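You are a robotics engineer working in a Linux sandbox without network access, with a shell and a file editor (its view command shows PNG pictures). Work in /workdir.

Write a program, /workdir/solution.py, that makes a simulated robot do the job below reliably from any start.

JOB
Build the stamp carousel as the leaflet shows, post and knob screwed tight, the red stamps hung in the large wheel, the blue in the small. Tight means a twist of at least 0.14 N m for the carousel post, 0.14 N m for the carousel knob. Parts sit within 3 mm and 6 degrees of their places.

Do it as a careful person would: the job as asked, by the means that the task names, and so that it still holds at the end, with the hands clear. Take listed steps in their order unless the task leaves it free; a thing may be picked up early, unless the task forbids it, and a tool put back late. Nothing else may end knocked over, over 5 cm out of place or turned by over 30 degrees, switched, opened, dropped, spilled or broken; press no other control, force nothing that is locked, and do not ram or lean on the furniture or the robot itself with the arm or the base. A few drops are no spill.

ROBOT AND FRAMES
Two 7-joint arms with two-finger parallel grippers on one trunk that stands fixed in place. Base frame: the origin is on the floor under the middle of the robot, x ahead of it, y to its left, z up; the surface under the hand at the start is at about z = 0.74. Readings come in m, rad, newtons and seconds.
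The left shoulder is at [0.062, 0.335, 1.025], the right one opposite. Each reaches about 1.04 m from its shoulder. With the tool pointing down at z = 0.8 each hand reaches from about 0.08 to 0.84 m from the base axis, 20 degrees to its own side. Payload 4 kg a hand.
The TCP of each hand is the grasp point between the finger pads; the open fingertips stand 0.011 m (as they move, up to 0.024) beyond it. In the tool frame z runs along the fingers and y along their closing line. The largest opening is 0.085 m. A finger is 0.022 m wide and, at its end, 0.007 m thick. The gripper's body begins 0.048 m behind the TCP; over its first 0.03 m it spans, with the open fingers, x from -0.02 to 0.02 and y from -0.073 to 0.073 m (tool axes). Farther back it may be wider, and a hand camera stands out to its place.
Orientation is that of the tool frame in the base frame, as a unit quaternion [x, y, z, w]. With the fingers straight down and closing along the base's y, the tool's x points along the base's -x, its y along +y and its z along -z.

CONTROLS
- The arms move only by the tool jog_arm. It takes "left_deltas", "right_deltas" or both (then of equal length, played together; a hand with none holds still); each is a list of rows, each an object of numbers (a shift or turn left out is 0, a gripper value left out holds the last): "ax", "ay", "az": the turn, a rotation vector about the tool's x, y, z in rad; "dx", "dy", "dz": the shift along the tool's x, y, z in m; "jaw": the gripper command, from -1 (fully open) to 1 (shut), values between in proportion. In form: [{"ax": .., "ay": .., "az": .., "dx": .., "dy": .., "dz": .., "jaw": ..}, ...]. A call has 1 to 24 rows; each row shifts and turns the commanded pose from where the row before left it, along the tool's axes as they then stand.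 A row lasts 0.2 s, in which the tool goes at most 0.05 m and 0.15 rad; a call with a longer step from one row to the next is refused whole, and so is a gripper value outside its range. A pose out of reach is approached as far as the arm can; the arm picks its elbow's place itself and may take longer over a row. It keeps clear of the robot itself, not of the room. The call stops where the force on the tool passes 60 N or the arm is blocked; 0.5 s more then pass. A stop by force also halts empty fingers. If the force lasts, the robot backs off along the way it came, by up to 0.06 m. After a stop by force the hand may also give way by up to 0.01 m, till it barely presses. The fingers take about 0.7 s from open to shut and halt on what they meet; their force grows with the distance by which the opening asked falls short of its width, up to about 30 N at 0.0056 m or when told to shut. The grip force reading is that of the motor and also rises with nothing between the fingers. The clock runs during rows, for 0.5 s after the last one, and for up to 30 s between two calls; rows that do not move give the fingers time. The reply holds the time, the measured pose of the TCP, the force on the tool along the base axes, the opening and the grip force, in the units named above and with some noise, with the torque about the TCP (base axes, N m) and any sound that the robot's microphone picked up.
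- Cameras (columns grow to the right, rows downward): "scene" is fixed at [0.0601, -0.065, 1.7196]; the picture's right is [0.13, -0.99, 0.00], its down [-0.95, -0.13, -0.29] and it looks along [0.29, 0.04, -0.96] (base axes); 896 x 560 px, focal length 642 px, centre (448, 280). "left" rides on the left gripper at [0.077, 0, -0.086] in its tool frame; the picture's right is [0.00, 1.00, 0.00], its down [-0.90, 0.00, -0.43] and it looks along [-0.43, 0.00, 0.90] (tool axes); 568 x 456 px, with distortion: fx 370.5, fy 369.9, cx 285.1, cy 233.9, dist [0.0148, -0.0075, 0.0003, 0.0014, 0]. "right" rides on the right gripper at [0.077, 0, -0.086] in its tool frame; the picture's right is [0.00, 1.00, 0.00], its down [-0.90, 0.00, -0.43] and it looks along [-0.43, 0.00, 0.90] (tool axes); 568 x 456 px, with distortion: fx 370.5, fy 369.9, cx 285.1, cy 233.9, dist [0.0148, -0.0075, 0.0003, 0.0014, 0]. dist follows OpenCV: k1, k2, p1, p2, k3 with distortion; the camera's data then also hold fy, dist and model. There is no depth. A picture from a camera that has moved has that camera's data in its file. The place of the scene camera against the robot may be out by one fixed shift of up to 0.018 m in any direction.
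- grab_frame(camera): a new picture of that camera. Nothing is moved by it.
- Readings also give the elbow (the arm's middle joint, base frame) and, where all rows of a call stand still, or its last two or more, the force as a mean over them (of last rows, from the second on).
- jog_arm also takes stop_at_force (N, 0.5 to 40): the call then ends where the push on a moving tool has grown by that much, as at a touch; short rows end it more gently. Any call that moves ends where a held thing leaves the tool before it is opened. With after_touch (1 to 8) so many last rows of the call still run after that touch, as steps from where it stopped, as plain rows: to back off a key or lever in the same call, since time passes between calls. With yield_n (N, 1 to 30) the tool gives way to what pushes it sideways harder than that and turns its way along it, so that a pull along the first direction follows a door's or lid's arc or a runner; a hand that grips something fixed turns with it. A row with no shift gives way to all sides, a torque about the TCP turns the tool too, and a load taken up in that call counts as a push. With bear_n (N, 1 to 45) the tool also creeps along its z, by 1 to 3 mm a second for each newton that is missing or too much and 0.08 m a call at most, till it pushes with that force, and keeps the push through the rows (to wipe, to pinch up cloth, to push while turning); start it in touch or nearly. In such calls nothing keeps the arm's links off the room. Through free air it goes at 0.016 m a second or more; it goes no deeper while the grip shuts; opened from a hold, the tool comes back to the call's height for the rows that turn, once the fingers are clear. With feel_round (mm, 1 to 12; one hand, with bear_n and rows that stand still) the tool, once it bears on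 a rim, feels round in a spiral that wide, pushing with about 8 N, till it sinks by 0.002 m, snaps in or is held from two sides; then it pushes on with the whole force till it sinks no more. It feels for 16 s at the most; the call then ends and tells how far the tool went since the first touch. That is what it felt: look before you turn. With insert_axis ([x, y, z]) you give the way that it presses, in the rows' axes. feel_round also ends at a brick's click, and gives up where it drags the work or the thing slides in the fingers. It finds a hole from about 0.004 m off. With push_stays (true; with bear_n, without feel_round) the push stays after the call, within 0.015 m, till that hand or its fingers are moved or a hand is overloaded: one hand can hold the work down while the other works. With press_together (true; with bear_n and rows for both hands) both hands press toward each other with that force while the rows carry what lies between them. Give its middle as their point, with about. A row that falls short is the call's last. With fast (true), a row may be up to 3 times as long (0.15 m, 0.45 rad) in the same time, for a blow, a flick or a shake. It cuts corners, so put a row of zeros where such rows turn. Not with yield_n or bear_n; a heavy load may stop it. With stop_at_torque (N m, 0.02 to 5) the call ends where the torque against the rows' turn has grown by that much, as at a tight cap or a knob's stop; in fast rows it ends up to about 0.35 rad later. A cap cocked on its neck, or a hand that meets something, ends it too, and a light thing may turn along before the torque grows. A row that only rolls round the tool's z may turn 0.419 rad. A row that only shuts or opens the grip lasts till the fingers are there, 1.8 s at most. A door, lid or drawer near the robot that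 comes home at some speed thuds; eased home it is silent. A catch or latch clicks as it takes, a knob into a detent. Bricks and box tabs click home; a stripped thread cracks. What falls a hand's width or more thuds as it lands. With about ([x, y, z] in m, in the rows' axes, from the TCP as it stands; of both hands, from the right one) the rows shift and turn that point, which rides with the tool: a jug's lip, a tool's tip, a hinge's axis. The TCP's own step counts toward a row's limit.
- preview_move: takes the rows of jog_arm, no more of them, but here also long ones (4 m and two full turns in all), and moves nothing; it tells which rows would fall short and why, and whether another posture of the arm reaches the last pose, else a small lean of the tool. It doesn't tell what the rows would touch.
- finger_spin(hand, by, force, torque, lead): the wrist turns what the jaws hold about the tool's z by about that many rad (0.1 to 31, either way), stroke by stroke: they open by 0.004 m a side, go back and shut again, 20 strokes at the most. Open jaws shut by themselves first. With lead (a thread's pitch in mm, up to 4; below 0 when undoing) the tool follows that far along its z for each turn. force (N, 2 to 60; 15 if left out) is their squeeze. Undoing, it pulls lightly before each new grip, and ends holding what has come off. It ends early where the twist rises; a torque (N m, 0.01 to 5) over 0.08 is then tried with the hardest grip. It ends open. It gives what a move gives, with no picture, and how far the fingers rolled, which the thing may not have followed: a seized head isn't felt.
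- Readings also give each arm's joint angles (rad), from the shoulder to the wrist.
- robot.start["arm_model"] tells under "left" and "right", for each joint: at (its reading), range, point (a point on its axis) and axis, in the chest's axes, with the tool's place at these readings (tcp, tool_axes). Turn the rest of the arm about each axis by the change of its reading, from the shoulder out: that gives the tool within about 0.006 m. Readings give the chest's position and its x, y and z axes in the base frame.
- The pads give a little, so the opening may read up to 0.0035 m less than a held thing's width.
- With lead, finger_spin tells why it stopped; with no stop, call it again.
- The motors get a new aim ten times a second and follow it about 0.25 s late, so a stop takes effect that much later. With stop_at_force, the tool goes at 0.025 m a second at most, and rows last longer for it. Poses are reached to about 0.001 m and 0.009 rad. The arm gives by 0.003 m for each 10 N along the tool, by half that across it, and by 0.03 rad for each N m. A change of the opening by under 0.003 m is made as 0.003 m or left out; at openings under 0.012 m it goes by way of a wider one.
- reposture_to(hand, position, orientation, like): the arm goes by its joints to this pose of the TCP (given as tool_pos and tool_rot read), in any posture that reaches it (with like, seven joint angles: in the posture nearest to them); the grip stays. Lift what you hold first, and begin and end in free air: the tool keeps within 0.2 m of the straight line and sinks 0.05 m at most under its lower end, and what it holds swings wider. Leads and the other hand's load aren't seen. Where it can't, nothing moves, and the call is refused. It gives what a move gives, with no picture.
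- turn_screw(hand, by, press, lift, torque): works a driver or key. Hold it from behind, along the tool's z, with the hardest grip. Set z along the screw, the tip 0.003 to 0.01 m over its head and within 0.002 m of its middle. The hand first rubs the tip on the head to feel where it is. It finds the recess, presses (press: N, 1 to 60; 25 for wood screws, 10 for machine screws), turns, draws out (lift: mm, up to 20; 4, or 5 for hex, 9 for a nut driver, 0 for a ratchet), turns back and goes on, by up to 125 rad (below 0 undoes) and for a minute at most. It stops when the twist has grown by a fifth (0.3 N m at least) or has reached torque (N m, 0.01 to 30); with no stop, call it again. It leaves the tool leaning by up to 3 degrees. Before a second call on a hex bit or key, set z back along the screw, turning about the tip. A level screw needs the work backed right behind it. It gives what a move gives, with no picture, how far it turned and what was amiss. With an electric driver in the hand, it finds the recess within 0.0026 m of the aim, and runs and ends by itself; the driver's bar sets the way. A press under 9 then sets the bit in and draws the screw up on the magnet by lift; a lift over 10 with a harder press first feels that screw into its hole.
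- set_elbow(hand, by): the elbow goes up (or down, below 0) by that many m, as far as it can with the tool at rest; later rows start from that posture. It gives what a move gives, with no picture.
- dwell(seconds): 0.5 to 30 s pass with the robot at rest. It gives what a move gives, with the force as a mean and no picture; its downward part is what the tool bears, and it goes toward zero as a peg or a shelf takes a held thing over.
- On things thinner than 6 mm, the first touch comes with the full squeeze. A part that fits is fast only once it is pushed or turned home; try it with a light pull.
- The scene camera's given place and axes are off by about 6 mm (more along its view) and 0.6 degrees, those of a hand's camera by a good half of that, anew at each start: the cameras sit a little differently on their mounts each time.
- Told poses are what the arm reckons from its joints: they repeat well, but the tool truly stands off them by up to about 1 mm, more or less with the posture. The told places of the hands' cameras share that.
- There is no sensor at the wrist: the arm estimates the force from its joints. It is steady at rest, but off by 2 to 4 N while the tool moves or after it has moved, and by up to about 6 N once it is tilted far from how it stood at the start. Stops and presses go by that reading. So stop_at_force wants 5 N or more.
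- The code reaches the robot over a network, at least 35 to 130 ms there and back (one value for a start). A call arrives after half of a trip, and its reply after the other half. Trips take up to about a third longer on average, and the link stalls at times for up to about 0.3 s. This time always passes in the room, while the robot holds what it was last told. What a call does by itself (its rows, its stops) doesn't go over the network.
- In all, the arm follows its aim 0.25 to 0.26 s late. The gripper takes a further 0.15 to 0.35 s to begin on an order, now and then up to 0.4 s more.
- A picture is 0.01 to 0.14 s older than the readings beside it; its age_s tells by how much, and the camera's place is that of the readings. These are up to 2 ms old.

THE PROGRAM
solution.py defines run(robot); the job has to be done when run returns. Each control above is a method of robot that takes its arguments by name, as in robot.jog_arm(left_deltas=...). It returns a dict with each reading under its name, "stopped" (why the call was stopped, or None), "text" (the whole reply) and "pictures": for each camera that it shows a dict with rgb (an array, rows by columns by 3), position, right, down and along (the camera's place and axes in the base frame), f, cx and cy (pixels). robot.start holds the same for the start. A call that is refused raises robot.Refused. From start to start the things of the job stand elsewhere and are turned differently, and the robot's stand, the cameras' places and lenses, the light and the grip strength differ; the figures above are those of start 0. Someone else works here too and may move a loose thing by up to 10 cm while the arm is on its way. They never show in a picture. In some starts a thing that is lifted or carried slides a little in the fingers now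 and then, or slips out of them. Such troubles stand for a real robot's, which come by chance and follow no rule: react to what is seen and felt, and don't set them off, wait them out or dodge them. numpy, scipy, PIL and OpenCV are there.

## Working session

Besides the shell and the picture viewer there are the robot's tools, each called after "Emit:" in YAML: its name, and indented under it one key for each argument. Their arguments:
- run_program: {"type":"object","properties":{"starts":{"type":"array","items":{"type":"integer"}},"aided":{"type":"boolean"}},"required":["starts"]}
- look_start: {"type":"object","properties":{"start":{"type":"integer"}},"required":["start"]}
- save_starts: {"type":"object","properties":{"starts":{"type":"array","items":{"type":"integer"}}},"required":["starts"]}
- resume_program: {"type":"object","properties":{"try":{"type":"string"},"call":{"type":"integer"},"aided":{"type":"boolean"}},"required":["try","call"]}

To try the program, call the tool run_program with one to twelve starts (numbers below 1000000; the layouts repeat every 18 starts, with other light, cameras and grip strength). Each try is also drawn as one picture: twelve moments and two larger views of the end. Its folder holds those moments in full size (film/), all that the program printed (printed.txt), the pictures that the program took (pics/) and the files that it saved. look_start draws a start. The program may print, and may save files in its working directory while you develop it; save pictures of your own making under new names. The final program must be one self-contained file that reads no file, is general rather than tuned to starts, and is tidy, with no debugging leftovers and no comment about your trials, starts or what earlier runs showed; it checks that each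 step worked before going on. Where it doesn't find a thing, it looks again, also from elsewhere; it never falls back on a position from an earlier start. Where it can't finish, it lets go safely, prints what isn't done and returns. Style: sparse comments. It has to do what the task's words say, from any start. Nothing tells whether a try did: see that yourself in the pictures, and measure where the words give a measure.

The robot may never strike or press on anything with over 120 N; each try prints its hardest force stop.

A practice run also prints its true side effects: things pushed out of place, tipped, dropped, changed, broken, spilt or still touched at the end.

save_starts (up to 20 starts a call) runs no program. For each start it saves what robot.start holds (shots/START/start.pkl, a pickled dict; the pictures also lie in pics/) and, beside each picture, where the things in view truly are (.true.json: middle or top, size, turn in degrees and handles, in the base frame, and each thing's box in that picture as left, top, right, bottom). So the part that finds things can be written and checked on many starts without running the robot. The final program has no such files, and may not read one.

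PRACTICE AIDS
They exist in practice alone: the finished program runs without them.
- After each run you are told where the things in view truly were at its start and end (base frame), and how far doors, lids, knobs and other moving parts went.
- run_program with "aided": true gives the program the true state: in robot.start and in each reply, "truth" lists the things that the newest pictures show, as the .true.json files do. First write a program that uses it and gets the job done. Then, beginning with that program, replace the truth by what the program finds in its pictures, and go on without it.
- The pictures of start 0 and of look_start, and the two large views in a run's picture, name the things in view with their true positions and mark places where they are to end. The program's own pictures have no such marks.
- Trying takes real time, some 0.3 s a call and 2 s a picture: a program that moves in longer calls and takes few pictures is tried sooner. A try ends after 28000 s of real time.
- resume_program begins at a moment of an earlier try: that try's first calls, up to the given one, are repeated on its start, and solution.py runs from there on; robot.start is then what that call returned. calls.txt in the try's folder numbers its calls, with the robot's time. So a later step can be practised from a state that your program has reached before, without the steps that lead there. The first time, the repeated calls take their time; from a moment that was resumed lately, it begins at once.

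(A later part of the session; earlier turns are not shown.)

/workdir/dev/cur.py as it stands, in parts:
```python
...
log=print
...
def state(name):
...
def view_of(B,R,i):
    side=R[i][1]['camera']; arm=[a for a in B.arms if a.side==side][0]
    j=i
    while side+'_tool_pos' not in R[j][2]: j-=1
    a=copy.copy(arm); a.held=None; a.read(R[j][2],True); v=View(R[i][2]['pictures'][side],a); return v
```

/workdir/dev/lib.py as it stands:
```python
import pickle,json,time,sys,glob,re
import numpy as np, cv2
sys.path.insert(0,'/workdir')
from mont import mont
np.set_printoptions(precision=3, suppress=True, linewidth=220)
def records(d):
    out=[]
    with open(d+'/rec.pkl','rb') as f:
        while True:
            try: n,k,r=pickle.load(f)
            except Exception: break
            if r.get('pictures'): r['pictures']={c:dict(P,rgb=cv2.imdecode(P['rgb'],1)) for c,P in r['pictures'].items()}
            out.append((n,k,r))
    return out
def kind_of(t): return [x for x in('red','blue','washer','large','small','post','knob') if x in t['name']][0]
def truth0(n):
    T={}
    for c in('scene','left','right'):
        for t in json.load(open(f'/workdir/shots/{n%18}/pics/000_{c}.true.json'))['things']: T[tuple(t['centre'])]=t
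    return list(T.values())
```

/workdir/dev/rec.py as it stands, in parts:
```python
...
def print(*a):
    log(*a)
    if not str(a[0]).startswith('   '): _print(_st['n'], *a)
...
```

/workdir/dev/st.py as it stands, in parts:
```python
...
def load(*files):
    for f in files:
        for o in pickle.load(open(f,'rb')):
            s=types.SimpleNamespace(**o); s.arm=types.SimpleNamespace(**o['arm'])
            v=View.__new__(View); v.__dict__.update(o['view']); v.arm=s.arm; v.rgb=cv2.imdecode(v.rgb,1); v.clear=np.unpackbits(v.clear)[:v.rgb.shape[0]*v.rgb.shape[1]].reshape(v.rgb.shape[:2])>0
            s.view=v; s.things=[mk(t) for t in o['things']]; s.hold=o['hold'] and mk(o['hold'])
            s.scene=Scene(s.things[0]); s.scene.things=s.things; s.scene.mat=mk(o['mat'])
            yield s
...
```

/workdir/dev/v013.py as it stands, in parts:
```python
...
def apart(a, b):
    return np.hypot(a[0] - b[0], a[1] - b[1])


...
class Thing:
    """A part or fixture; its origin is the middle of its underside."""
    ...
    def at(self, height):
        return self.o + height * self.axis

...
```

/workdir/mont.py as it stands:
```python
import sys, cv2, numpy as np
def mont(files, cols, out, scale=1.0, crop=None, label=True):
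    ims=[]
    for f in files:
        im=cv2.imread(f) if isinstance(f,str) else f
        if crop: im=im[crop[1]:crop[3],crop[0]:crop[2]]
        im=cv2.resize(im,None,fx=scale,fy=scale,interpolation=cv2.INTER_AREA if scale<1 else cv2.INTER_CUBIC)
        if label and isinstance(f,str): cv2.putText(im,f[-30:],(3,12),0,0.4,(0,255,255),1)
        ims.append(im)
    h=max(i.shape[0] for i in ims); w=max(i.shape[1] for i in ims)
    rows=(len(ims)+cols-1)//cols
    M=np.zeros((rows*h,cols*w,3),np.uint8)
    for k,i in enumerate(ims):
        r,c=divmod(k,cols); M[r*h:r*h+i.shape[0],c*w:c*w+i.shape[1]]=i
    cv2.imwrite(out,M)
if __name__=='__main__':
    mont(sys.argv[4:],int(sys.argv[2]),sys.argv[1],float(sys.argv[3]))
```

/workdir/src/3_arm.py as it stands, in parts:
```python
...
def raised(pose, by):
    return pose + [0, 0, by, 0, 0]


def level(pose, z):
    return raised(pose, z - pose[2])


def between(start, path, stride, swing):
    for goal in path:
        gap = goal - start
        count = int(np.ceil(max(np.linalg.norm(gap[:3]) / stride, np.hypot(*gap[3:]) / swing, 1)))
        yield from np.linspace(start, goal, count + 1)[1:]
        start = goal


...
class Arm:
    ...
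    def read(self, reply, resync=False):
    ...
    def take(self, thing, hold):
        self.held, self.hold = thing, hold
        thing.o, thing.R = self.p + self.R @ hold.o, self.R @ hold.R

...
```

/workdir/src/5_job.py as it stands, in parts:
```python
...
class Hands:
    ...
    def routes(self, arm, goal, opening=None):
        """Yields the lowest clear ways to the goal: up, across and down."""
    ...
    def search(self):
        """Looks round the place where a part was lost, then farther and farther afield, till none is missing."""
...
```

```bash
cd /workdir && ls runs/014_start25 | head -80; cat dev/cur.py dev/snap.py dev/rec.py dev/pic.py
```

```text
B_108.pkl
B_116.pkl
B_134.pkl
B_151.pkl
B_168.pkl
B_185.pkl
B_202.pkl
B_211.pkl
B_219.pkl
B_237.pkl
B_254.pkl
B_262.pkl
B_270.pkl
B_279.pkl
B_287.pkl
B_305.pkl
B_314.pkl
B_322.pkl
B_340.pkl
B_349.pkl
B_357.pkl
B_375.pkl
B_384.pkl
B_392.pkl
B_40.pkl
B_410.pkl
B_419.pkl
B_427.pkl
B_445.pkl
B_454.pkl
B_462.pkl
B_48.pkl
B_480.pkl
B_489.pkl
B_497.pkl
B_515.pkl
B_524.pkl
B_532.pkl
B_550.pkl
B_56.pkl
B_566.pkl
B_590.pkl
B_611.pkl
B_639.pkl
B_657.pkl
B_668.pkl
B_678.pkl
B_695.pkl
B_712.pkl
B_730.pkl
B_752.pkl
B_761.pkl
B_77.pkl
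B_99.pkl
calls.txt
film
film.png
log.txt
pics
printed.txt
rec.pkl
solution.py
exec(open('dev/lib.py').read())
exec(''.join(open(f).read() for f in sorted(glob.glob('src/*.py'))))
log=print
import types
sys.modules['snap']=types.ModuleType('snap'); sys.modules['snap'].__dict__.update(Thing=Thing,Scene=Scene,Arm=Arm,Builder=Builder)
def state(name):
    B=pickle.load(open('runs/%s/B_%s.pkl'%tuple(name.rsplit('_',1)),'rb'))
    class Rb:
        start=records('runs/'+name.rsplit('_',1)[0])[0][2]
        class Refused(Exception): pass
    fresh=Builder(Rb)
    for k,v in fresh.__dict__.items(): B.__dict__.setdefault(k,v)
    for a,f in zip(B.arms,fresh.arms):
        for k,v in f.__dict__.items(): a.__dict__.setdefault(k,v)
    return B
def view_of(B,R,i):
    side=R[i][1]['camera']; arm=[a for a in B.arms if a.side==side][0]
    j=i
    while side+'_tool_pos' not in R[j][2]: j-=1
    a=copy.copy(arm); a.held=None; a.read(R[j][2],True); v=View(R[i][2]['pictures'][side],a); return v


# ---- dev snapshots
import sys as _sys, types as _ty, pickle as _pk2
_m = _sys.modules['snap'] = _ty.ModuleType('snap')
for _c in (Thing, Scene, Arm, Builder):
    _c.__module__ = 'snap'; setattr(_m, _c.__name__, _c)
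def _snap(B):
    keep = B.robot, [a.reply for a in B.arms]
    for x in [B] + B.arms: x.robot = None
    for a in B.arms: a.reply = None
    try: _pk2.dump(B, open('B_%d.pkl' % _st['n'], 'wb'))
    finally:
        for x in [B] + B.arms: x.robot = keep[0]
        for a, r in zip(B.arms, keep[1]): a.reply = r
def _hook(name):
    f = getattr(Builder, name)
    def g(B, *a, **k):
        _snap(B); return f(B, *a, **k)
    setattr(Builder, name, g)
for _n in ('shift', 'search', 'set_down', 'mount', 'hang', 'review'): _hook(_n)


# ---- dev recorder
import pickle as _pk, time as _tm
np.set_printoptions(precision=3, suppress=True, linewidth=200)
_log = open('log.txt', 'w'); _print = print; _st = {'n': 0, 't': 0}
def log(*a):
    _print('%4d %4.0f' % (_st['n'], _st['t']), *a, file=_log, flush=True)
def print(*a):
    log(*a)
    if not str(a[0]).startswith('   '): _print(_st['n'], *a)
class _Rec:
    def __init__(s, robot):
        s._r = robot; s.start = robot.start; s.Refused = robot.Refused; s._f = open('rec.pkl', 'wb'); s._put('start', {}, robot.start); s.t0=_tm.time()
    def _put(s, name, k, r):
        r = dict(r)
        if r.get('pictures'): r['pictures'] = {c: dict(P, rgb=cv2.imencode('.png', P['rgb'])[1]) for c, P in r['pictures'].items()}
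        _pk.dump((name, k, r), s._f); s._f.flush()
    def __getattr__(s, name):
        f = getattr(s._r, name)
        def g(**k):
            t=_tm.time(); _st['n'] += 1
            try: r = f(**k)
            except s.Refused as e:
                s._put(name, k, {'refused': str(e)}); print('REFUSED', name, str(e)[:200]); raise
            r['real'] = _tm.time()-t; _st['t'] = r.get('time', _st['t'])
            s._put(name, k, r)
            for l in r['text'].split('\n'):
                if name != 'grab_frame' and not l.startswith(('time', 'left_', 'right_', 'chest', 'left joints', 'right joints', 'every row', 'truth', 'stopped')): log('      |', l[:260])
            return r
        return g
_run = run
def run(robot):
    r = _Rec(robot)
    _run(r)
    _print('real', round(_tm.time()-r.t0), 'cpu', round(_tm.process_time()))
# usage: pic.py out scale dir:call[:x0,y0,x1,y1] ...
exec(open('dev/lib.py').read())
out,scale=sys.argv[1],float(sys.argv[2]); ims=[]; cache={}
for a in sys.argv[3:]:
    p=a.split(':'); d='runs/'+p[0]
    if d not in cache: cache[d]=records(d)
    n,k,r=cache[d][int(p[1])]
    im=list(r['pictures'].values())[0]['rgb']
    if len(p)>2:
        x0,y0,x1,y1=map(int,p[2].split(',')); im=im[y0:y1,x0:x1]
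    im=cv2.resize(im,None,fx=scale,fy=scale,interpolation=cv2.INTER_CUBIC)[...,::-1].copy()
    cv2.putText(im,p[0][-8:]+':'+p[1],(4,14),0,0.45,(0,255,255),1); ims.append(im)
H=max(i.shape[0] for i in ims); W=max(i.shape[1] for i in ims); c=max(1,min(len(ims),1750//W))
M=np.zeros((H*-(-len(ims)//c),W*c,3),np.uint8)
for j,i in enumerate(ims): M[j//c*H:j//c*H+i.shape[0],j%c*W:j%c*W+i.shape[1]]=i
cv2.imwrite('view/'+out+'.png',M)
```

```bash
cd /workdir && cat > dev/t_route.py <<'EOF'
exec(open('dev/cur.py').read())
B=state(sys.argv[1]); goal=np.array(eval(sys.argv[2]))
arm=B.arm
print(arm.side, arm.pose, arm.held.kind, arm.hold.o, arm.opening)
arm.pose=raised(arm.pose,-0.06); arm.p=arm.pose[:3]; arm.take(arm.held,arm.hold)
def gaps(poses): return list(B.scene.gaps(poses, arm.opening, arm.hold, [arm.held], height=0.01))
print('ends',gaps([arm.pose,goal]))
print(list(B.routes(arm,goal)))
ends = list(zip((arm.pose, goal), gaps([arm.pose, goal])))
def margin(pose): return min(0.012, *(0.7 * gap + 0.3 * apart(pose, end) + 0.03 * abs(pose - end)[3:].sum() for end, gap in ends))
for z in (0.88,0.95,1.05):
    path=[level(arm.pose,z),level(goal,z),goal]
    for pose in between(arm.pose,path,0.01,0.15):
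        g=gaps([pose])[0]
        if g<margin(pose): print(z,pose,g,margin(pose))
EOF
python dev/t_route.py 014_start25_108 "[0.473,0.21,0.878,1.568,0]"; python dev/t_route.py 014_start25_279 "[0.386,0.06,0.879,3.659,0]"
```

```text
left [0.341 0.443 0.9   1.309 0.   ] red [0.   0.   0.07] 0.0215
ends [np.float64(0.03), np.float64(0.016500594141462797)]
[]
0.88 [0.38  0.374 0.88  1.386 0.   ] 0.007687177167211918 0.012
0.88 [0.385 0.366 0.88  1.395 0.   ] 0.0 0.012
0.88 [0.39  0.357 0.88  1.405 0.   ] 0.0 0.012
0.88 [0.395 0.348 0.88  1.415 0.   ] 0.0 0.012
0.88 [0.4   0.34  0.88  1.424 0.   ] 0.0 0.012
0.88 [0.405 0.331 0.88  1.434 0.   ] 0.0 0.012
0.88 [0.409 0.322 0.88  1.443 0.   ] 0.005689004383631217 0.012
0.95 [0.473 0.21  0.905 1.568 0.   ] 0.010412953808659614 0.011550415899023957
0.95 [0.473 0.21  0.896 1.568 0.   ] 0.010412953808659586 0.011550415899023957
0.95 [0.473 0.21  0.887 1.568 0.   ] 0.011084656378132681 0.011550415899023957
1.05 [0.473 0.21  0.907 1.568 0.   ] 0.010412953808659614 0.011550415899023957
1.05 [0.473 0.21  0.897 1.568 0.   ] 0.010412953808659586 0.011550415899023957
1.05 [0.473 0.21  0.888 1.568 0.   ] 0.010906696418914584 0.011550415899023957
left [ 0.433 -0.091  0.909  1.571  0.   ] red [ 0.001 -0.     0.071] 0.0215
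ends [np.float64(0.03), np.float64(0.016034877908815498)]
[]
0.88 [0.404 0.003 0.88  2.876 0.   ] 0.008533221399860859 0.012
0.88 [0.401 0.013 0.88  3.006 0.   ] 0.00515470907764901 0.012
0.88 [0.398 0.022 0.88  3.137 0.   ] 0.004845972029035189 0.012
0.88 [0.395 0.032 0.88  3.267 0.   ] 0.007754603679880957 0.012
0.95 [0.386 0.06  0.906 3.659 0.   ] 0.009814988484982662 0.011224414536170848
0.95 [0.386 0.06  0.897 3.659 0.   ] 0.009844690845896328 0.011224414536170848
0.95 [0.386 0.06  0.888 3.659 0.   ] 0.01054615470169041 0.011224414536170848
1.05 [0.386 0.06  0.907 3.659 0.   ] 0.009814988484982662 0.011224414536170848
1.05 [0.386 0.06  0.898 3.659 0.   ] 0.009844690845896328 0.011224414536170848
1.05 [0.386 0.06  0.889 3.659 0.   ] 0.010338496877449841 0.011224414536170848
```

```bash
cd /workdir && grep -v '   try' runs/014_start17/log.txt | cut -c1-190 | grep -v -e sight -e '  grip' -e '   slot' -e 'no way'| sed -n '20,200p' | tail -95
```

```text
 149  219 hang red 2 left [0.522 0.04  0.865 2.614 0.001] off [0.226 0.579 0.1  ] [0.9, -0.8, 1.3]
 152  221    track large [0.232 0.458] 29.9 0.83 0.59
 152  221    hung [ 0.632 -0.117  0.   ] 0.75 0.61
 154  226 pick red left [0.512 0.212 0.819 2.618 0.   ] room 0.03 22
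 163  236    hold [-0.014  0.027 -0.   ] 0.0 [0.81 0.82 0.82 0.81 0.17 0.82 0.82] 0.51
 163  236    track large [0.416 0.21 ] 29.7 0.8 0.37
 165  240 hang red 1 left [ 0.575  0.07   0.866  1.566 -0.001] off [-0.635  0.097 -0.195] [0.2, -1.3, 1.3]
 168  243    track large [ 0.009 -0.387] 30.0 0.79 0.49
 168  243    hung [ 0.314 -0.486  0.   ] 0.73 0.61
 170  247 pick red left [0.426 0.177 0.819 1.833 0.   ] room 0.03 22
 179  260    hold [-0.153 -0.002  0.   ] 0.0 [0.8  0.8  0.8  0.8  0.11 0.81 0.81] 0.48
 179  260    track large [-0.235 -0.846] 30.0 0.76 0.39
 181  264 hang red 3 left [ 0.522 -0.021  0.866  3.664 -0.002] off [-0.228 -0.493  0.001] [0.7, 0.2, 0.9]
 184  267    track large [ 0.665 -0.279] 29.9 0.74 0.45
 184  267    hung [-0.181  0.494  0.   ] 0.75 0.6
 187  277 pick red right [ 0.532 -0.211  0.819 -1.833  0.   ] room 0.0206 22
 196  288    hold [-0.029 -0.023  0.   ] -0.0 [0.79 0.79 0.79 0.79 0.12 0.79 0.81] 0.49
 196  288    track large [-1.28 -0.08] 31.5 0.69 0.39
 198  292 hang red 4 right [ 0.576 -0.052  0.865 -1.544  0.   ] off [ 2.07  -0.204 -0.098] [-1.6, -1.6, 0.4]
 201  295    track large [-0.522  0.553] 33.6 0.81 0.43
 201  295    hung [ 0.124 -0.067  0.   ] 0.74 0.57
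 203  298 pick red right [ 0.426 -0.035  0.819 -1.571  0.   ] room 0.0131 22
 209  304       short right [ 0.427 -0.035  0.849 -1.571  0.   ] [ 1.828  0.317 -0.9  ] [0.3, -0.5, 0.5] 
 213  320    hold [-0.025  0.675  2.301] 0.0 [0.68 0.76 0.76 0.76 0.14 0.76 0.75] 0.49
 213  320    track large [0.745 0.051] 33.7 0.72 0.34
 215  325 hang red 5 right [ 0.627 -0.017  0.867 -0.01  -0.003] off [-0.271  0.662  0.508] [-0.4, -0.7, 1.5]
 218  328    track large [-0.062  0.309] 34.1 0.7 0.39
 218  328    hung [-0.977  0.247  0.   ] 0.75 0.6
 221  338 pick red left [0.667 0.099 0.819 0.785 0.   ] room 0.03 23
 230  346    hold [-0.121  0.012 -0.   ] 0.0 [0.68 0.65 0.66 0.66 0.17 0.67 0.69] 0.51
 230  346    track large [0.103 1.055] 33.8 0.8 0.32
 232  351 hang red 0 left [0.624 0.043 0.866 0.59  0.003] off [ 0.263 -0.187  1.001] [0.7, -0.5, 1.0]
 235  354    track large [-0.324  0.06 ] 33.1 0.8 0.32
 235  354    hung [-0.284 -0.24   0.   ] 0.74 0.6
 238  363 pick post right [ 0.663 -0.132  0.822 -1.833  0.   ] room 0.03 22
 247  375    hold [-0.005  0.035  0.   ] -0.0 [0.67 0.67 0.67 0.67 0.14 0.67 0.67] 0.26
 247  375    track large [-0.428 -0.822] 33.0 0.82 0.46
 249  377 mount post right [ 0.574  0.011  0.947 -2.009 -0.003] off [-0.273 -0.093]
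 250  381       short right [ 0.574  0.011  0.936 -2.009 -0.003] [-0.304  0.179  5.106] [0.2, -2.1, 7.2] 
 251  381    hold [ 0.031 -0.008  0.   ] 0.0 [0.66 0.66 0.66 0.66 0.14 0.67 0.67] 0.26
 251  381    lowered 5.105600341724692 [0.2, -2.1, 7.2]
 252  383       | the right tool went since the first touch: [-0.0008, -0.0017, -0.0055]
 252  383    felt [0.573 0.009 0.935] [0.2, -0.6, 1.1]
 253  384    eased [0.573 0.009 0.935] [0.3, -0.1, 0.8]
 254  434       | fingers rolled: 12.566
 254  434       | strokes: 5
 254  434    spun 12.566 5 [0.573 0.009 0.932] 0.0376 None
 255  501       | fingers rolled: 11.956
 255  501       | strokes: 6
 255  501    spun 11.956 6 [0.573 0.009 0.93 ] 0.0376 the twist at the wrist rose to the torque asked for
 256  515       | fingers rolled: 0.035
 256  515       | strokes: 2
 256  515    spun 0.035 2 [0.573 0.01  0.93 ] 0.0376 the twist at the wrist rose to the torque asked for
 259  518    mounted [-0.337  0.092  0.   ] 0.71 0.81
 261  523 pick washer right [ 0.588 -0.137  0.778 -2.356  0.   ] room 0.0082 16
 271  538    hold [ 0.058 -0.015 -0.   ] -0.0 [0.79 0.78 0.78 0.09 0.09 0.79 0.79] 0.6
 271  538    track post [-0.089 -1.579] -131.7 0.71 0.79
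 274  542 mount washer right [ 0.573  0.009  0.995 -1.009  0.003] off [0.32  0.181]
 277  550    lowered -1.0012132695588205 [0.2, -0.8, 1.4]
 280  553    mounted [-1.322  2.272  0.   ] 0.7 0.82
 283  554    track post [-0.183  0.046] -131.7 0.64 0.37
 285  558 pick small right [ 0.633 -0.227  0.78  -1.047  0.   ] room 0.03 22
 292  567       short right [ 0.633 -0.227  0.81  -1.047  0.   ] [ 1.309 -0.172  1.8  ] [-0.7, -1.4, -0.8] 
 292  567 Trouble: the small wheel slipped out of the fingers.
 292  567 search 0 ['small'] [ 0.633 -0.226  0.784]
 301  573    track large [-0.362  0.868] 33.0 0.44 0.07
 301  573    track large [-0.362  0.867] 33.0 0.44 0.07
 304  578    track post [0.069 0.001] -131.7 0.63 0.37
 306  582 pick small right [ 0.634 -0.226  0.78  -1.309  0.   ] room 0.03 22
 316  596    hold [ 0.197 -0.628  6.082] -0.0 [0.23 0.74 0.74 0.74 0.73 0.75 0.75] 0.55
 318  598 mount small right [ 0.575  0.009  1.013 -1.312  0.005] off [-0.269  0.274]
 321  607    lowered 0.32036885767139367 [-1.9, -0.8, 2.4]
 324  610    mounted [-0.75   0.496  0.   ] 0.8 0.79
 326  614 pick blue right [ 0.523 -0.269  0.819 -2.88   0.   ] room 0.0223 22
 336  629    hold [-0.056  0.129  0.   ] 0.0 [0.74 0.74 0.74 0.74 0.07 0.74 0.74] 0.5
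 336  629    track small [0.198 0.818] 89.4 0.74 0.58
 338  633 hang blue 1 right [ 0.535  0.009  0.968 -3.152  0.003] off [-0.691  0.322  0.703] [-0.4, -0.6, 1.8]
 341  636    track small [-0.464  0.239] 89.5 0.77 0.86
 341  636    hung [0.63  0.134 0.   ] 0.75 0.57
 343  640 pick blue right [ 0.473 -0.231  0.819 -3.142  0.   ] room 0.03 22
 353  652    hold [0.023 0.086 0.   ] 0.0 [0.72 0.71 0.71 0.71 0.09 0.71 0.71] 0.49
 353  652    track small [-0.394  0.103] 89.1 0.81 0.51
 355  657 hang blue 2 right [ 0.572 -0.03   0.969 -1.587  0.004] off [-1.16   0.46   0.809] [0.1, -0.1, 2.0]
 358  660    track small [0.269 0.233] 88.2 0.78 0.76
 358  660    hung [-0.868  0.909  0.   ] 0.74 0.61
 359  664       short right [ 0.38 -0.5   1.08 -1.9   0.  ] [-2.3 -0.4 -1.8] [-0.9, -0.2, 1.1] 
 361  670       short left [ 0.427 -0.095  0.85   1.571  0.   ] [-0.802 -1.396  3.2  ] [2.1, 0.1, 1.2] 
 361  670 pick blue left [ 0.427 -0.095  0.819  1.571  0.   ] room 0.0252 22
 371  685    hold [-0.152 -0.088  1.723] 0.0 [0.75 0.83 0.83 0.83 0.13 0.84 0.84] 0.5
 371  685    track small [0.625 0.588] 88.6 0.81 0.52
 373  690 hang blue 0 left [0.574 0.048 0.971 1.547 0.003] off [ 0.608  0.824 -0.423] [-0.1, 0.3, 1.3]
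 376  692    track small [-0.053 -0.078] 88.7 0.78 0.74
 376  692    hung [ 0.597 -0.101  0.   ] 0.74 0.58
 376  692 Stopped: a slot of the small wheel is out of reach. Not done: blue stamps, knob, the last check.
 377  696       short left [0.38 0.5  1.08 1.9  0.  ] [-0.3  1.8 -1.1] [0.7, 0.9, 0.9] 
```

```bash
cd /workdir && grep -v '   try' runs/014_start1/log.txt | cut -c1-190 | grep -v -e '   slot' -e 'no way'| awk '$1>=370 && $1<=520'
```

```text
 371  869    hold [ 0.023 -0.083  0.   ] 0.0 [0.75 0.75 0.75 0.77 0.14 0.76 0.75] 0.51
 371  869    track small [-0.586  0.234] 0.0 0.77 0.63
 373  874 hang blue 3 right [ 0.525 -0.078  0.969 -1.571 -0.001] off [ 0.641 -0.647  0.399] [0.4, 0.5, 0.0]
 376  876    track small [0.024 0.046] 0.2 0.75 0.84
 376  876    hung [0.5   0.621 0.   ] 0.74 0.57
 378  882 pick blue right [ 0.405 -0.18   0.819 -2.88   0.   ] room 0.0273 22
 379  882    sight [ 0.585 -0.831  0.   ] 0.84 1.0
 381  884    sight [-0.122  0.163  0.   ] 0.84 1.0
 383  886    grip 0.0219 [ 0.017  0.    70.609] [-0.031 -0.518  0.003] 0.8
 388  894    hold [-0.254  0.086  0.   ] -0.0 [0.75 0.73 0.73 0.73 0.08 0.73 0.74] 0.51
 388  894    track small [-0.368  0.551] 0.2 0.75 0.52
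 390  899 hang blue 2 right [ 0.486 -0.04   0.97  -3.139 -0.001] off [-0.401 -0.18   0.09 ] [0.2, 0.6, 0.0]
 393  902    track small [0.296 0.367] 1.1 0.69 0.75
 393  902    hung [ 0.383 -0.099  0.   ] 0.75 0.59
 395  905 pick blue right [ 0.391 -0.103  0.819 -3.403  0.   ] room 0.0111 18
 396  905    sight [-0.367 -0.154  0.   ] 0.86 1.0
 398  908    sight [-0.492  0.115  0.   ] 0.85 1.0
 400  909    grip 0.0216 [-1.075  0.    70.4  ] [-0.141 -0.332  0.   ] 0.82
 405  920    hold [-0.077  0.116 -0.   ] -0.0 [0.79 0.79 0.79 0.22 0.2  0.79 0.79] 0.5
 405  920    track small [0.405 0.049] 0.9 0.71 0.52
 407  925 hang blue 1 right [ 0.524 -0.003  0.969 -4.697 -0.   ] off [-0.081  0.223 -0.298] [-0.7, 1.5, 0.2]
 410  928    track small [-0.099 -0.468] 1.0 0.76 0.68
 410  928    hung [ 0.539 -0.935  0.   ] 0.73 0.59
 412  933 pick blue right [ 0.465  0.082  0.819 -2.88   0.   ] room 0.009 17
 413  933    sight [-1.743  0.392  0.   ] 0.86 1.0
 415  936    sight [0.014 0.241 0.   ] 0.88 1.0
 417  937    grip 0.0219 [ 0.698 -0.    70.702] [-0.061 -0.019 -0.   ] 0.83
 422  950    hold [-0.021  0.023 -0.   ] -0.0 [0.81 0.81 0.81 0.18 0.18 0.8  0.8 ] 0.51
 422  950    track small [-0.198 -0.004] -10.4 0.48 0.39
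 424  955       short right [ 0.563 -0.047  0.97  -0.181  0.002] [ 2.934 -0.007  6.6  ] [1.1, -0.7, 6.2] 
 424  955 hang blue 0 right [ 0.566 -0.047  0.976 -0.174 -0.008] off [3.647 0.055 6.596] [1.1, -0.7, 6.2]
 426  958       short right [ 0.566 -0.047  1.016 -0.174 -0.008] [-1.9  0.9 -6.1] [-0.5, 0.2, -1.3] 
 427  958    track small [-0.782  0.265] -10.4 0.64 0.61
 427  958    hung [-3.693 -7.059  0.   ] 0.31 0.6
 427  958 Trouble: the stamp did not stay in its slot.
 428  962 search 0 ['blue'] [ 0.561 -0.046  0.949]
 437  967    track large [0.592 0.081] -28.9 0.82 0.74
 437  967    track small [-0.533 -0.294] -8.6 0.65 1.58
 437  967 search 1 ['blue'] [ 0.561 -0.046  0.949]
 455  987    track large [0.473 0.367] -29.0 0.84 1.07
 455  987    track small [-0.43  -0.349] -8.6 0.63 2.25
 455  987 search 2 ['blue'] [ 0.561 -0.046  0.949]
 474 1012    track large [0.428 0.351] -29.1 0.84 1.06
 474 1012    track small [-0.428 -0.351] -8.6 0.63 2.25
 477 1025       short right [ 0.473 -0.394  0.88  -1.244  0.   ] [-0.513 -1.459  1.3  ] [0.8, -0.8, -0.4] 
 484 1028 Trouble: the blue stamp is not where it was.
 485 1036 search 0 ['blue'] [ 0.489 -0.441  0.774]
 494 1041    track large [0. 0.] -29.1 0.0 0
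 494 1041    track large [ -18.737 -414.925] -26.1 0.08 2.96
 494 1041    track small [0. 0.] -8.6 0.0 0
 494 1041    track small [-115.517 -427.555] -2.4 0.12 1.48
 494 1041 search 1 ['blue'] [ 0.489 -0.441  0.774]
 512 1063    track large [0.766 0.42 ] -28.9 0.83 1.21
 512 1063    track small [-0.577 -0.331] -8.5 0.65 2.53
 512 1063 search 2 ['blue'] [ 0.489 -0.441  0.774]
```

```bash
cd /workdir && python dev/pic.py a 1.0 014_start1:422 014_start1:427 014_start1:410 014_start1:437 014_start1:434 014_start1:431 && cat dev/lib.py
```

```text
import pickle,json,time,sys,glob,re
import numpy as np, cv2
sys.path.insert(0,'/workdir')
from mont import mont
np.set_printoptions(precision=3, suppress=True, linewidth=220)
def records(d):
    out=[]
    with open(d+'/rec.pkl','rb') as f:
        while True:
            try: n,k,r=pickle.load(f)
            except Exception: break
            if r.get('pictures'): r['pictures']={c:dict(P,rgb=cv2.imdecode(P['rgb'],1)) for c,P in r['pictures'].items()}
            out.append((n,k,r))
    return out
def kind_of(t): return [x for x in('red','blue','washer','large','small','post','knob') if x in t['name']][0]
def truth0(n):
    T={}
    for c in('scene','left','right'):
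        for t in json.load(open(f'/workdir/shots/{n%18}/pics/000_{c}.true.json'))['things']: T[tuple(t['centre'])]=t
    return list(T.values())
```

View /workdir/view/a.png

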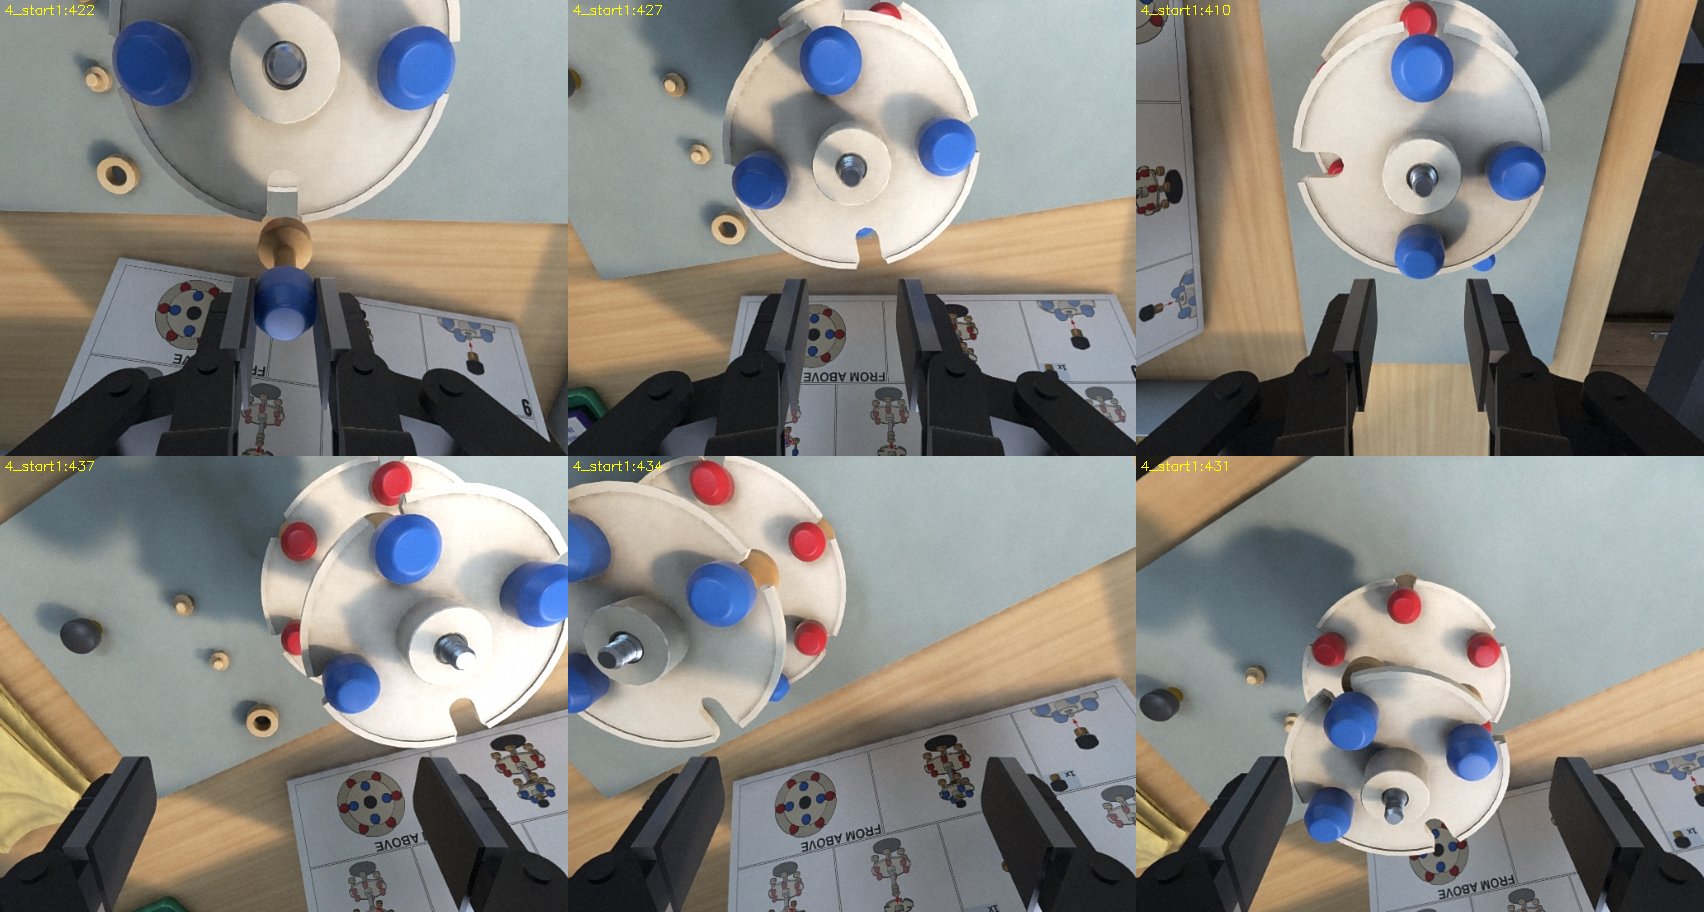

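```bash
cd /workdir && for d in runs/014_* runs/013_* runs/012_*; do grep -B4 -A0 'slipped' $d/log.txt | grep -e short -e slipped -e pick | cut -c1-200 | sed "s|^|$d |"; done; python - <<'EOF'
exec(open('dev/lib.py').read())
R=records('runs/014_start17')
print(json.dumps(R[376][2]['truth'][:3],default=str)[:1200])
EOF
```

```text
runs/014_start12  116  171       short left [0.494 0.154 0.81  1.047 0.   ] [ 0.501 -0.689  0.4  ] [-0.1, 0.0, -0.8] 
runs/014_start12  116  171 Trouble: the large wheel slipped out of the fingers.
runs/014_start12  421  807       short right [ 0.548 -0.041  0.983 -0.453  0.003] [54.43  -1.422  0.896] [0.8, 0.8, -1.0] 
runs/014_start12  421  807 Trouble: the blue stamp slipped out of the fingers.
runs/014_start17  126  185       short left [ 0.462  0.075  0.878  2.619 -0.003] [ 66.584  84.842 -37.8  ] [-0.2, 1.3, 0.5] 
runs/014_start17  126  185 Trouble: the red stamp slipped out of the fingers.
runs/014_start17  292  567       short right [ 0.633 -0.227  0.81  -1.047  0.   ] [ 1.309 -0.172  1.8  ] [-0.7, -1.4, -0.8] 
runs/014_start17  292  567 Trouble: the small wheel slipped out of the fingers.
runs/014_start25  668 1420       short left [0.343 0.109 0.983 3.143 0.001] [  0.607   0.114 -35.701] [3.2, 0.3, -1.1] 
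runs/014_start25  668 1420 Trouble: the blue stamp slipped out of the fingers.
runs/014_start6  403  866       short right [ 0.474 -0.002  0.983 -1.565 -0.002] [  0.04  -19.524 -88.201] [-1.1, 1.0, -0.7] 
runs/014_start6  403  866 Trouble: the blue stamp slipped out of the fingers.
runs/014_start8  113  205       short left [0.368 0.245 0.9   1.047 0.   ] [0.474 0.375 1.3  ] [0.4, 1.0, -2.1] 
runs/014_start8  113  205 Trouble: the red stamp slipped out of the fingers.
runs/012_start2  307  599       short right [ 0.392 -0.088  0.96  -3.14   0.004] [  65.16  -109.764  -22.45 ] [0.0, -0.9, 1.4] 
runs/012_start2  307  599 Trying again: the blue stamp slipped out of the fingers.
runs/012_start2  377  710       short right [ 0.455  0.049  0.82  -3.142  0.   ] [-0.127 -0.386  0.9  ] [2.4, -1.3, 0.8] 
runs/012_start2  377  710 Trying again: the knob slipped out of the fingers.
[{"name": "brass washer", "centre": [0.573, 0.01, 0.935], "size": [0.028, 0.028, 0.005], "yaw": -13.0, "tilt": 0, "foot_top_z": [0.932, 0.937]}, {"name": "large wheel", "centre": [0.573, 0.01, 0.845], "size": [0.149, 0.15, 0.022], "yaw": -86.0, "tilt": 0, "foot_top_z": [0.834, 0.856]}, {"name": "red knob stamp", "centre": [0.52, 0.037, 0.826], "size": [0.028, 0.028, 0.062], "yaw": 76.0, "tilt": 0, "foot_top_z": [0.795, 0.857]}]
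```

```bash
cd /workdir && grep -v '   try' runs/014_start12/log.txt | cut -c1-190 | grep -v -e '   slot' -e 'no way' -e sight -e '  grip' | awk '$1>=335 && $1<=450'
```

```text
 335  677    mounted [-0.899  0.358  0.   ] 0.78 0.7
 337  681 pick blue right [ 0.289 -0.254  0.81  -1.309  0.   ] room 0.0279 22
 347  696    hold [-0.185 -0.033  3.612] 0.0 [0.62 0.79 0.79 0.79 0.79 0.78 0.78] 0.52
 347  696    track small [-0.745  0.89 ] 0.1 0.77 0.62
 349  701 hang blue 3 right [ 0.473 -0.078  0.973 -1.569  0.002] off [-0.467 -0.074  0.589] [-1.0, 1.5, 0.0]
 352  703    track small [-0.184  0.125] 0.1 0.76 0.88
 352  703    hung [-0.349  0.62   0.   ] 0.74 0.59
 354  708 pick blue right [ 0.433 -0.261  0.819 -2.88   0.   ] room 0.03 22
 364  722    hold [-0.189  0.001  0.   ] 0.0 [0.79 0.8  0.8  0.81 0.15 0.82 0.81] 0.51
 364  722    track small [0.367 0.078] 0.3 0.37 0.51
 364  722 Trouble: the carousel is not where it was.
 369  733    hold [0.121 0.026 0.   ] 0.0 [0.85 0.85 0.85 0.85 0.15 0.86 0.86] 0.51
 371  736 set down blue right [ 0.513 -0.261  0.82  -3.142 -0.004] [ 0.514 -0.261  0.75 ] 0.11654114065038684
 374  739 search 0 [] None
 392  758    track large [0.233 0.102] -28.1 0.9 1.18
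 392  758    track small [-0.229  0.025] 0.1 0.79 3.44
 394  763 pick blue right [ 0.514 -0.261  0.819 -2.88   0.   ] room 0.03 22
 402  775       short right [ 0.355 -0.096  0.954 -2.723 -0.002] [-0.984 -1.599  1.5  ] [1.0, 1.6, -0.7] 
 403  778       short right [ 0.398 -0.04   0.982 -2.69  -0.002] [ 1.486  0.09  -1.398] [1.2, 0.0, 0.3] 
 404  778    hold [-0.302  0.132 -0.   ] 0.0 [0.8  0.77 0.77 0.16 0.1  0.81 0.82] 0.51
 404  778    track small [0.163 0.083] 0.1 0.47 0.49
 406  783 hang blue 2 right [ 0.435 -0.04   0.969 -2.69  -0.002] off [-0.06   0.373  0.106] [0.0, 0.5, 0.6]
 409  786    track small [ 0.229 -0.111] -0.2 0.75 0.7
 409  786    hung [0.877 0.743 0.   ] 0.74 0.58
 411  790 pick blue right [ 0.362 -0.205  0.819 -2.618  0.   ] room 0.03 23
 420  805       | heard: thud
 421  807       short right [ 0.548 -0.041  0.983 -0.453  0.003] [54.43  -1.422  0.896] [0.8, 0.8, -1.0] 
 421  807 Trouble: the blue stamp slipped out of the fingers.
 421  807 search 0 ['blue'] [ 0.602 -0.042  0.963]
 430  812    track large [ 0.287 -0.189] -28.4 0.83 0.51
 430  812    track small [-0.278 -0.141] -0.1 0.84 0.85
 433  822 pick blue left [0.316 0.019 0.819 1.571 0.   ] room 0.024 23
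 443  836    hold [-0.001 -0.005  0.   ] 0.0 [0.77 0.77 0.77 0.2  0.2  0.78 0.78] 0.49
 443  836    track small [0.185 0.638] -0.1 0.83 0.52
 445  841 hang blue 1 left [ 0.473 -0.002  0.968  1.569 -0.006] off [ 0.027  0.272 -0.599] [0.0, -0.6, 0.0]
 448  843    track small [-0.109  0.275] -0.0 0.76 0.7
 448  843    hung [-0.291 -1.176  0.   ] 0.72 0.58
 450  847       short left [ 0.602 -0.043  0.85   2.618  0.   ] [-0.461  0.554 -2.   ] [0.6, 0.2, -1.0] 
 450  847 pick blue left [ 0.602 -0.043  0.819  2.618  0.   ] room 0.0131 8
```

```bash
cd /workdir && python dev/pic.py a 1.0 014_start12:364 014_start12:404 014_start12:347 014_start17:196 014_start17:336 014_start17:353 && grep -h 'track \(small\|large\)' runs/014*/log.txt runs/013*/log.txt | awk '{print $4, $(NF-1), $NF}' | awk '$3>0.25{print $1, int($2*10)/10}' | sort | uniq -c
```

```text
      2 large 0
      1 large 0.1
      7 large 0.5
     28 large 0.6
     81 large 0.7
     77 large 0.8
      9 large 0.9
      2 small 0.1
      1 small 0.3
      2 small 0.4
      2 small 0.5
     28 small 0.6
     59 small 0.7
     34 small 0.8
```

View /workdir/view/a.png

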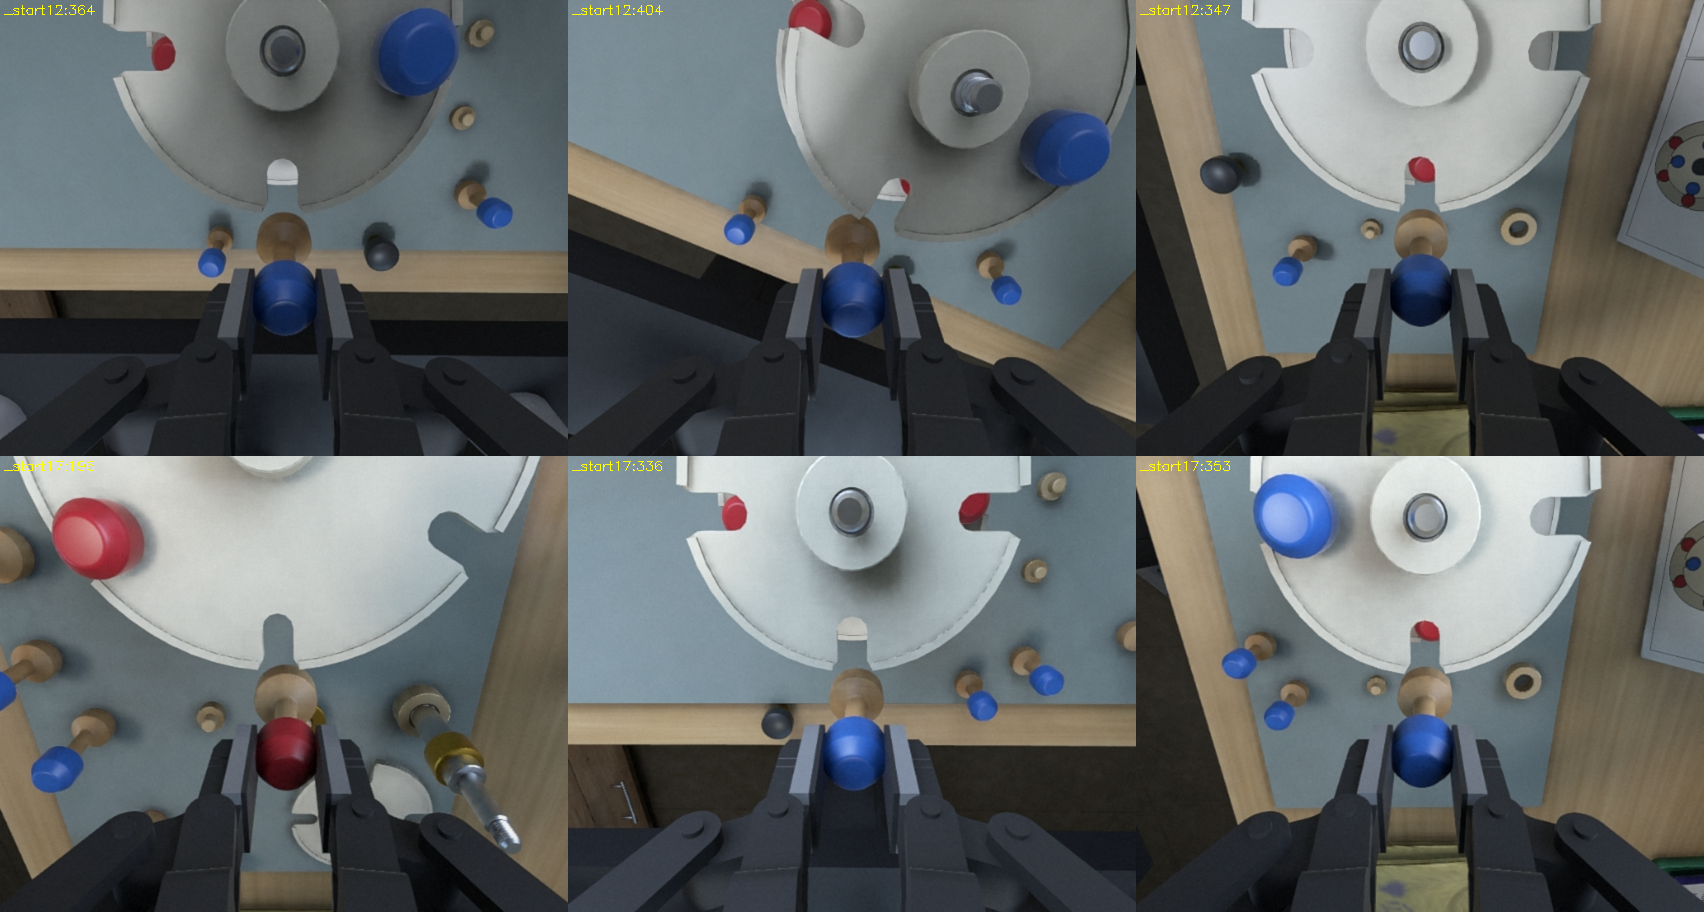

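```bash
cd /workdir && cat > dev/mk_wheelset.py <<'EOF'
exec(open('dev/cur.py').read())
import os
out=[]
for d in sorted(glob.glob('runs/014_*')+glob.glob('runs/013_*')):
    name=d[5:]; R=records(d); snaps=sorted(int(f.split('B_')[1][:-4]) for f in glob.glob(d+'/B_*.pkl'))
    lines=[l.split() for l in open(d+'/log.txt') if re.search(r'track (small|large)',l)]
    start=R[0][2]
    for l in lines:
        i,kind=int(l[0]),l[3]
        if R[i][0]!='grab_frame': continue
        T=[t for t in R[i][2].get('truth',[]) if 'wheel' in t['name'] and kind in t['name']]
        if not T: continue
        s=max(k for k in snaps if k<=i)
        B=pickle.load(open(d+'/B_%d.pkl'%s,'rb'))
        wheel=[t for t in B.stack if t.kind==kind]
        if not wheel: continue
        v=view_of(B,R,i)
        # the stamp in the fingers or just hung, from the truth
        extra=[Thing(kind_of(t),np.array(t['centre'])-[0,0,0.031]) for t in R[i][2]['truth'] if 'stamp' in t['name'] and t['centre'][2]>0.81
               and not any(np.linalg.norm(o.at(0.031)-t['centre'])<0.006 for o in B.hung.values())]
        v.rgb=cv2.imencode('.png',v.rgb)[1]; v.clear=None
        out.append((name,i,kind,B,v,extra,T[0]))
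    print(d,len(out),flush=True); del R
pickle.dump(out,open('dev/wheelset.pkl','wb'))
EOF
sed -i 's/update(Thing=Thing,/update(View=View,Thing=Thing,/' dev/cur.py; python dev/mk_wheelset.py; ls -la dev/wheelset.pkl
```

```text
runs/013_start18 24
runs/013_start25 45
runs/013_start5 69
runs/013_start9 93
runs/014_start1 160
runs/014_start12 189
runs/014_start17 211
runs/014_start25 245
runs/014_start3 269
runs/014_start4 292
runs/014_start6 319
runs/014_start8 346
-rw-r--r-- 1 agent agent 128015954 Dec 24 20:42 dev/wheelset.pkl
```

```bash
cd /workdir && cat dev/sub.py && grep -n 'solids\|without(' src/*.py | cut -c1-170
```

```text
def sub(f,a,b,c=1):
    f={'1':'src/1_shapes.py','2':'src/2_vision.py','3':'src/3_arm.py','4':'src/4_scene.py','5':'src/5_job.py','6':'src/6_build.py'}.get(str(f),f)
    s=open(f).read(); assert s.count(a)>=1,(f,a); assert c!=1 or s.count(a)==1,(f,a,s.count(a)); open(f,'w').write(s.replace(a,b))
src/1_shapes.py:173:def solids(things):
src/2_vision.py:119:        own = hidden(points, view.C, *solids([thing]), 0.7 * MM) & (piece[:, None] != np.arange(len(SHAPES[thing.kind])))
src/2_vision.py:214:            for m in match(thing, views, solids([t for t in things if t is not thing]), reach):
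src/4_scene.py:38:    def without(self, *things):
src/4_scene.py:39:        return solids([t for t in self.things if t not in things])
src/4_scene.py:68:        shape, cylinders = hand_points(round(opening, 3)), self.without(*ignore)
src/4_scene.py:110:        others, views = self.without(), nearest_views(views, spot, 5)
src/4_scene.py:131:                known = solids([t for t in self.things + found if t.kind != 'peg'])
src/4_scene.py:150:            near, others = nearest_views(views, thing.mark, 3), self.without(thing)
src/5_job.py:114:            fits = [fit(Thing('base', np.r_[p[:2], ground]), [view], solids([]), standing('base'), (8, 4, 2)) for _, p in spots]
src/5_job.py:214:        seen = refit(thing, views, self.scene.without(thing), AROUND)
src/5_job.py:240:        seen = fit(thing, [arm.look()], self.scene.without(thing), slack(xy=0.001), (3, 2, 1))
src/5_job.py:251:        thing, others, (x, y, _), still = arm.held, self.scene.without(arm.held), arm.R.T, np.zeros(3)
src/5_job.py:279:        cylinders, upright = scene.without(arm.held), model.tilt < 0.25
src/5_job.py:326:        roofs = solids([t for t in self.scene.things if not t.loose and t.bottom > thing.bottom + 0.02])
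src/6_build.py:27:        seen = refit(thing, views, self.scene.without(thing), shifts)
src/6_build.py:51:            seen = refit(stamp, nearest_views(views, stamp.mark, 4), scene.without(stamp))
src/6_build.py:61:            fits = [fit(Thing(kind, scene.base.at(z * MM)), nearest_views(views, scene.base.at(z * MM), 4), scene.without(),
src/6_build.py:64:                fits = [refit(t, nearest_views(views, t.o, 4), scene.without(), [np.zeros(2)]) for t in fits]
src/6_build.py:117:        seen = refit(thing, [arm.look()], scene.without(thing), [np.zeros(2)])
src/6_build.py:257:            seen = refit(stamp, views, self.scene.without(stamp), AROUND)
```

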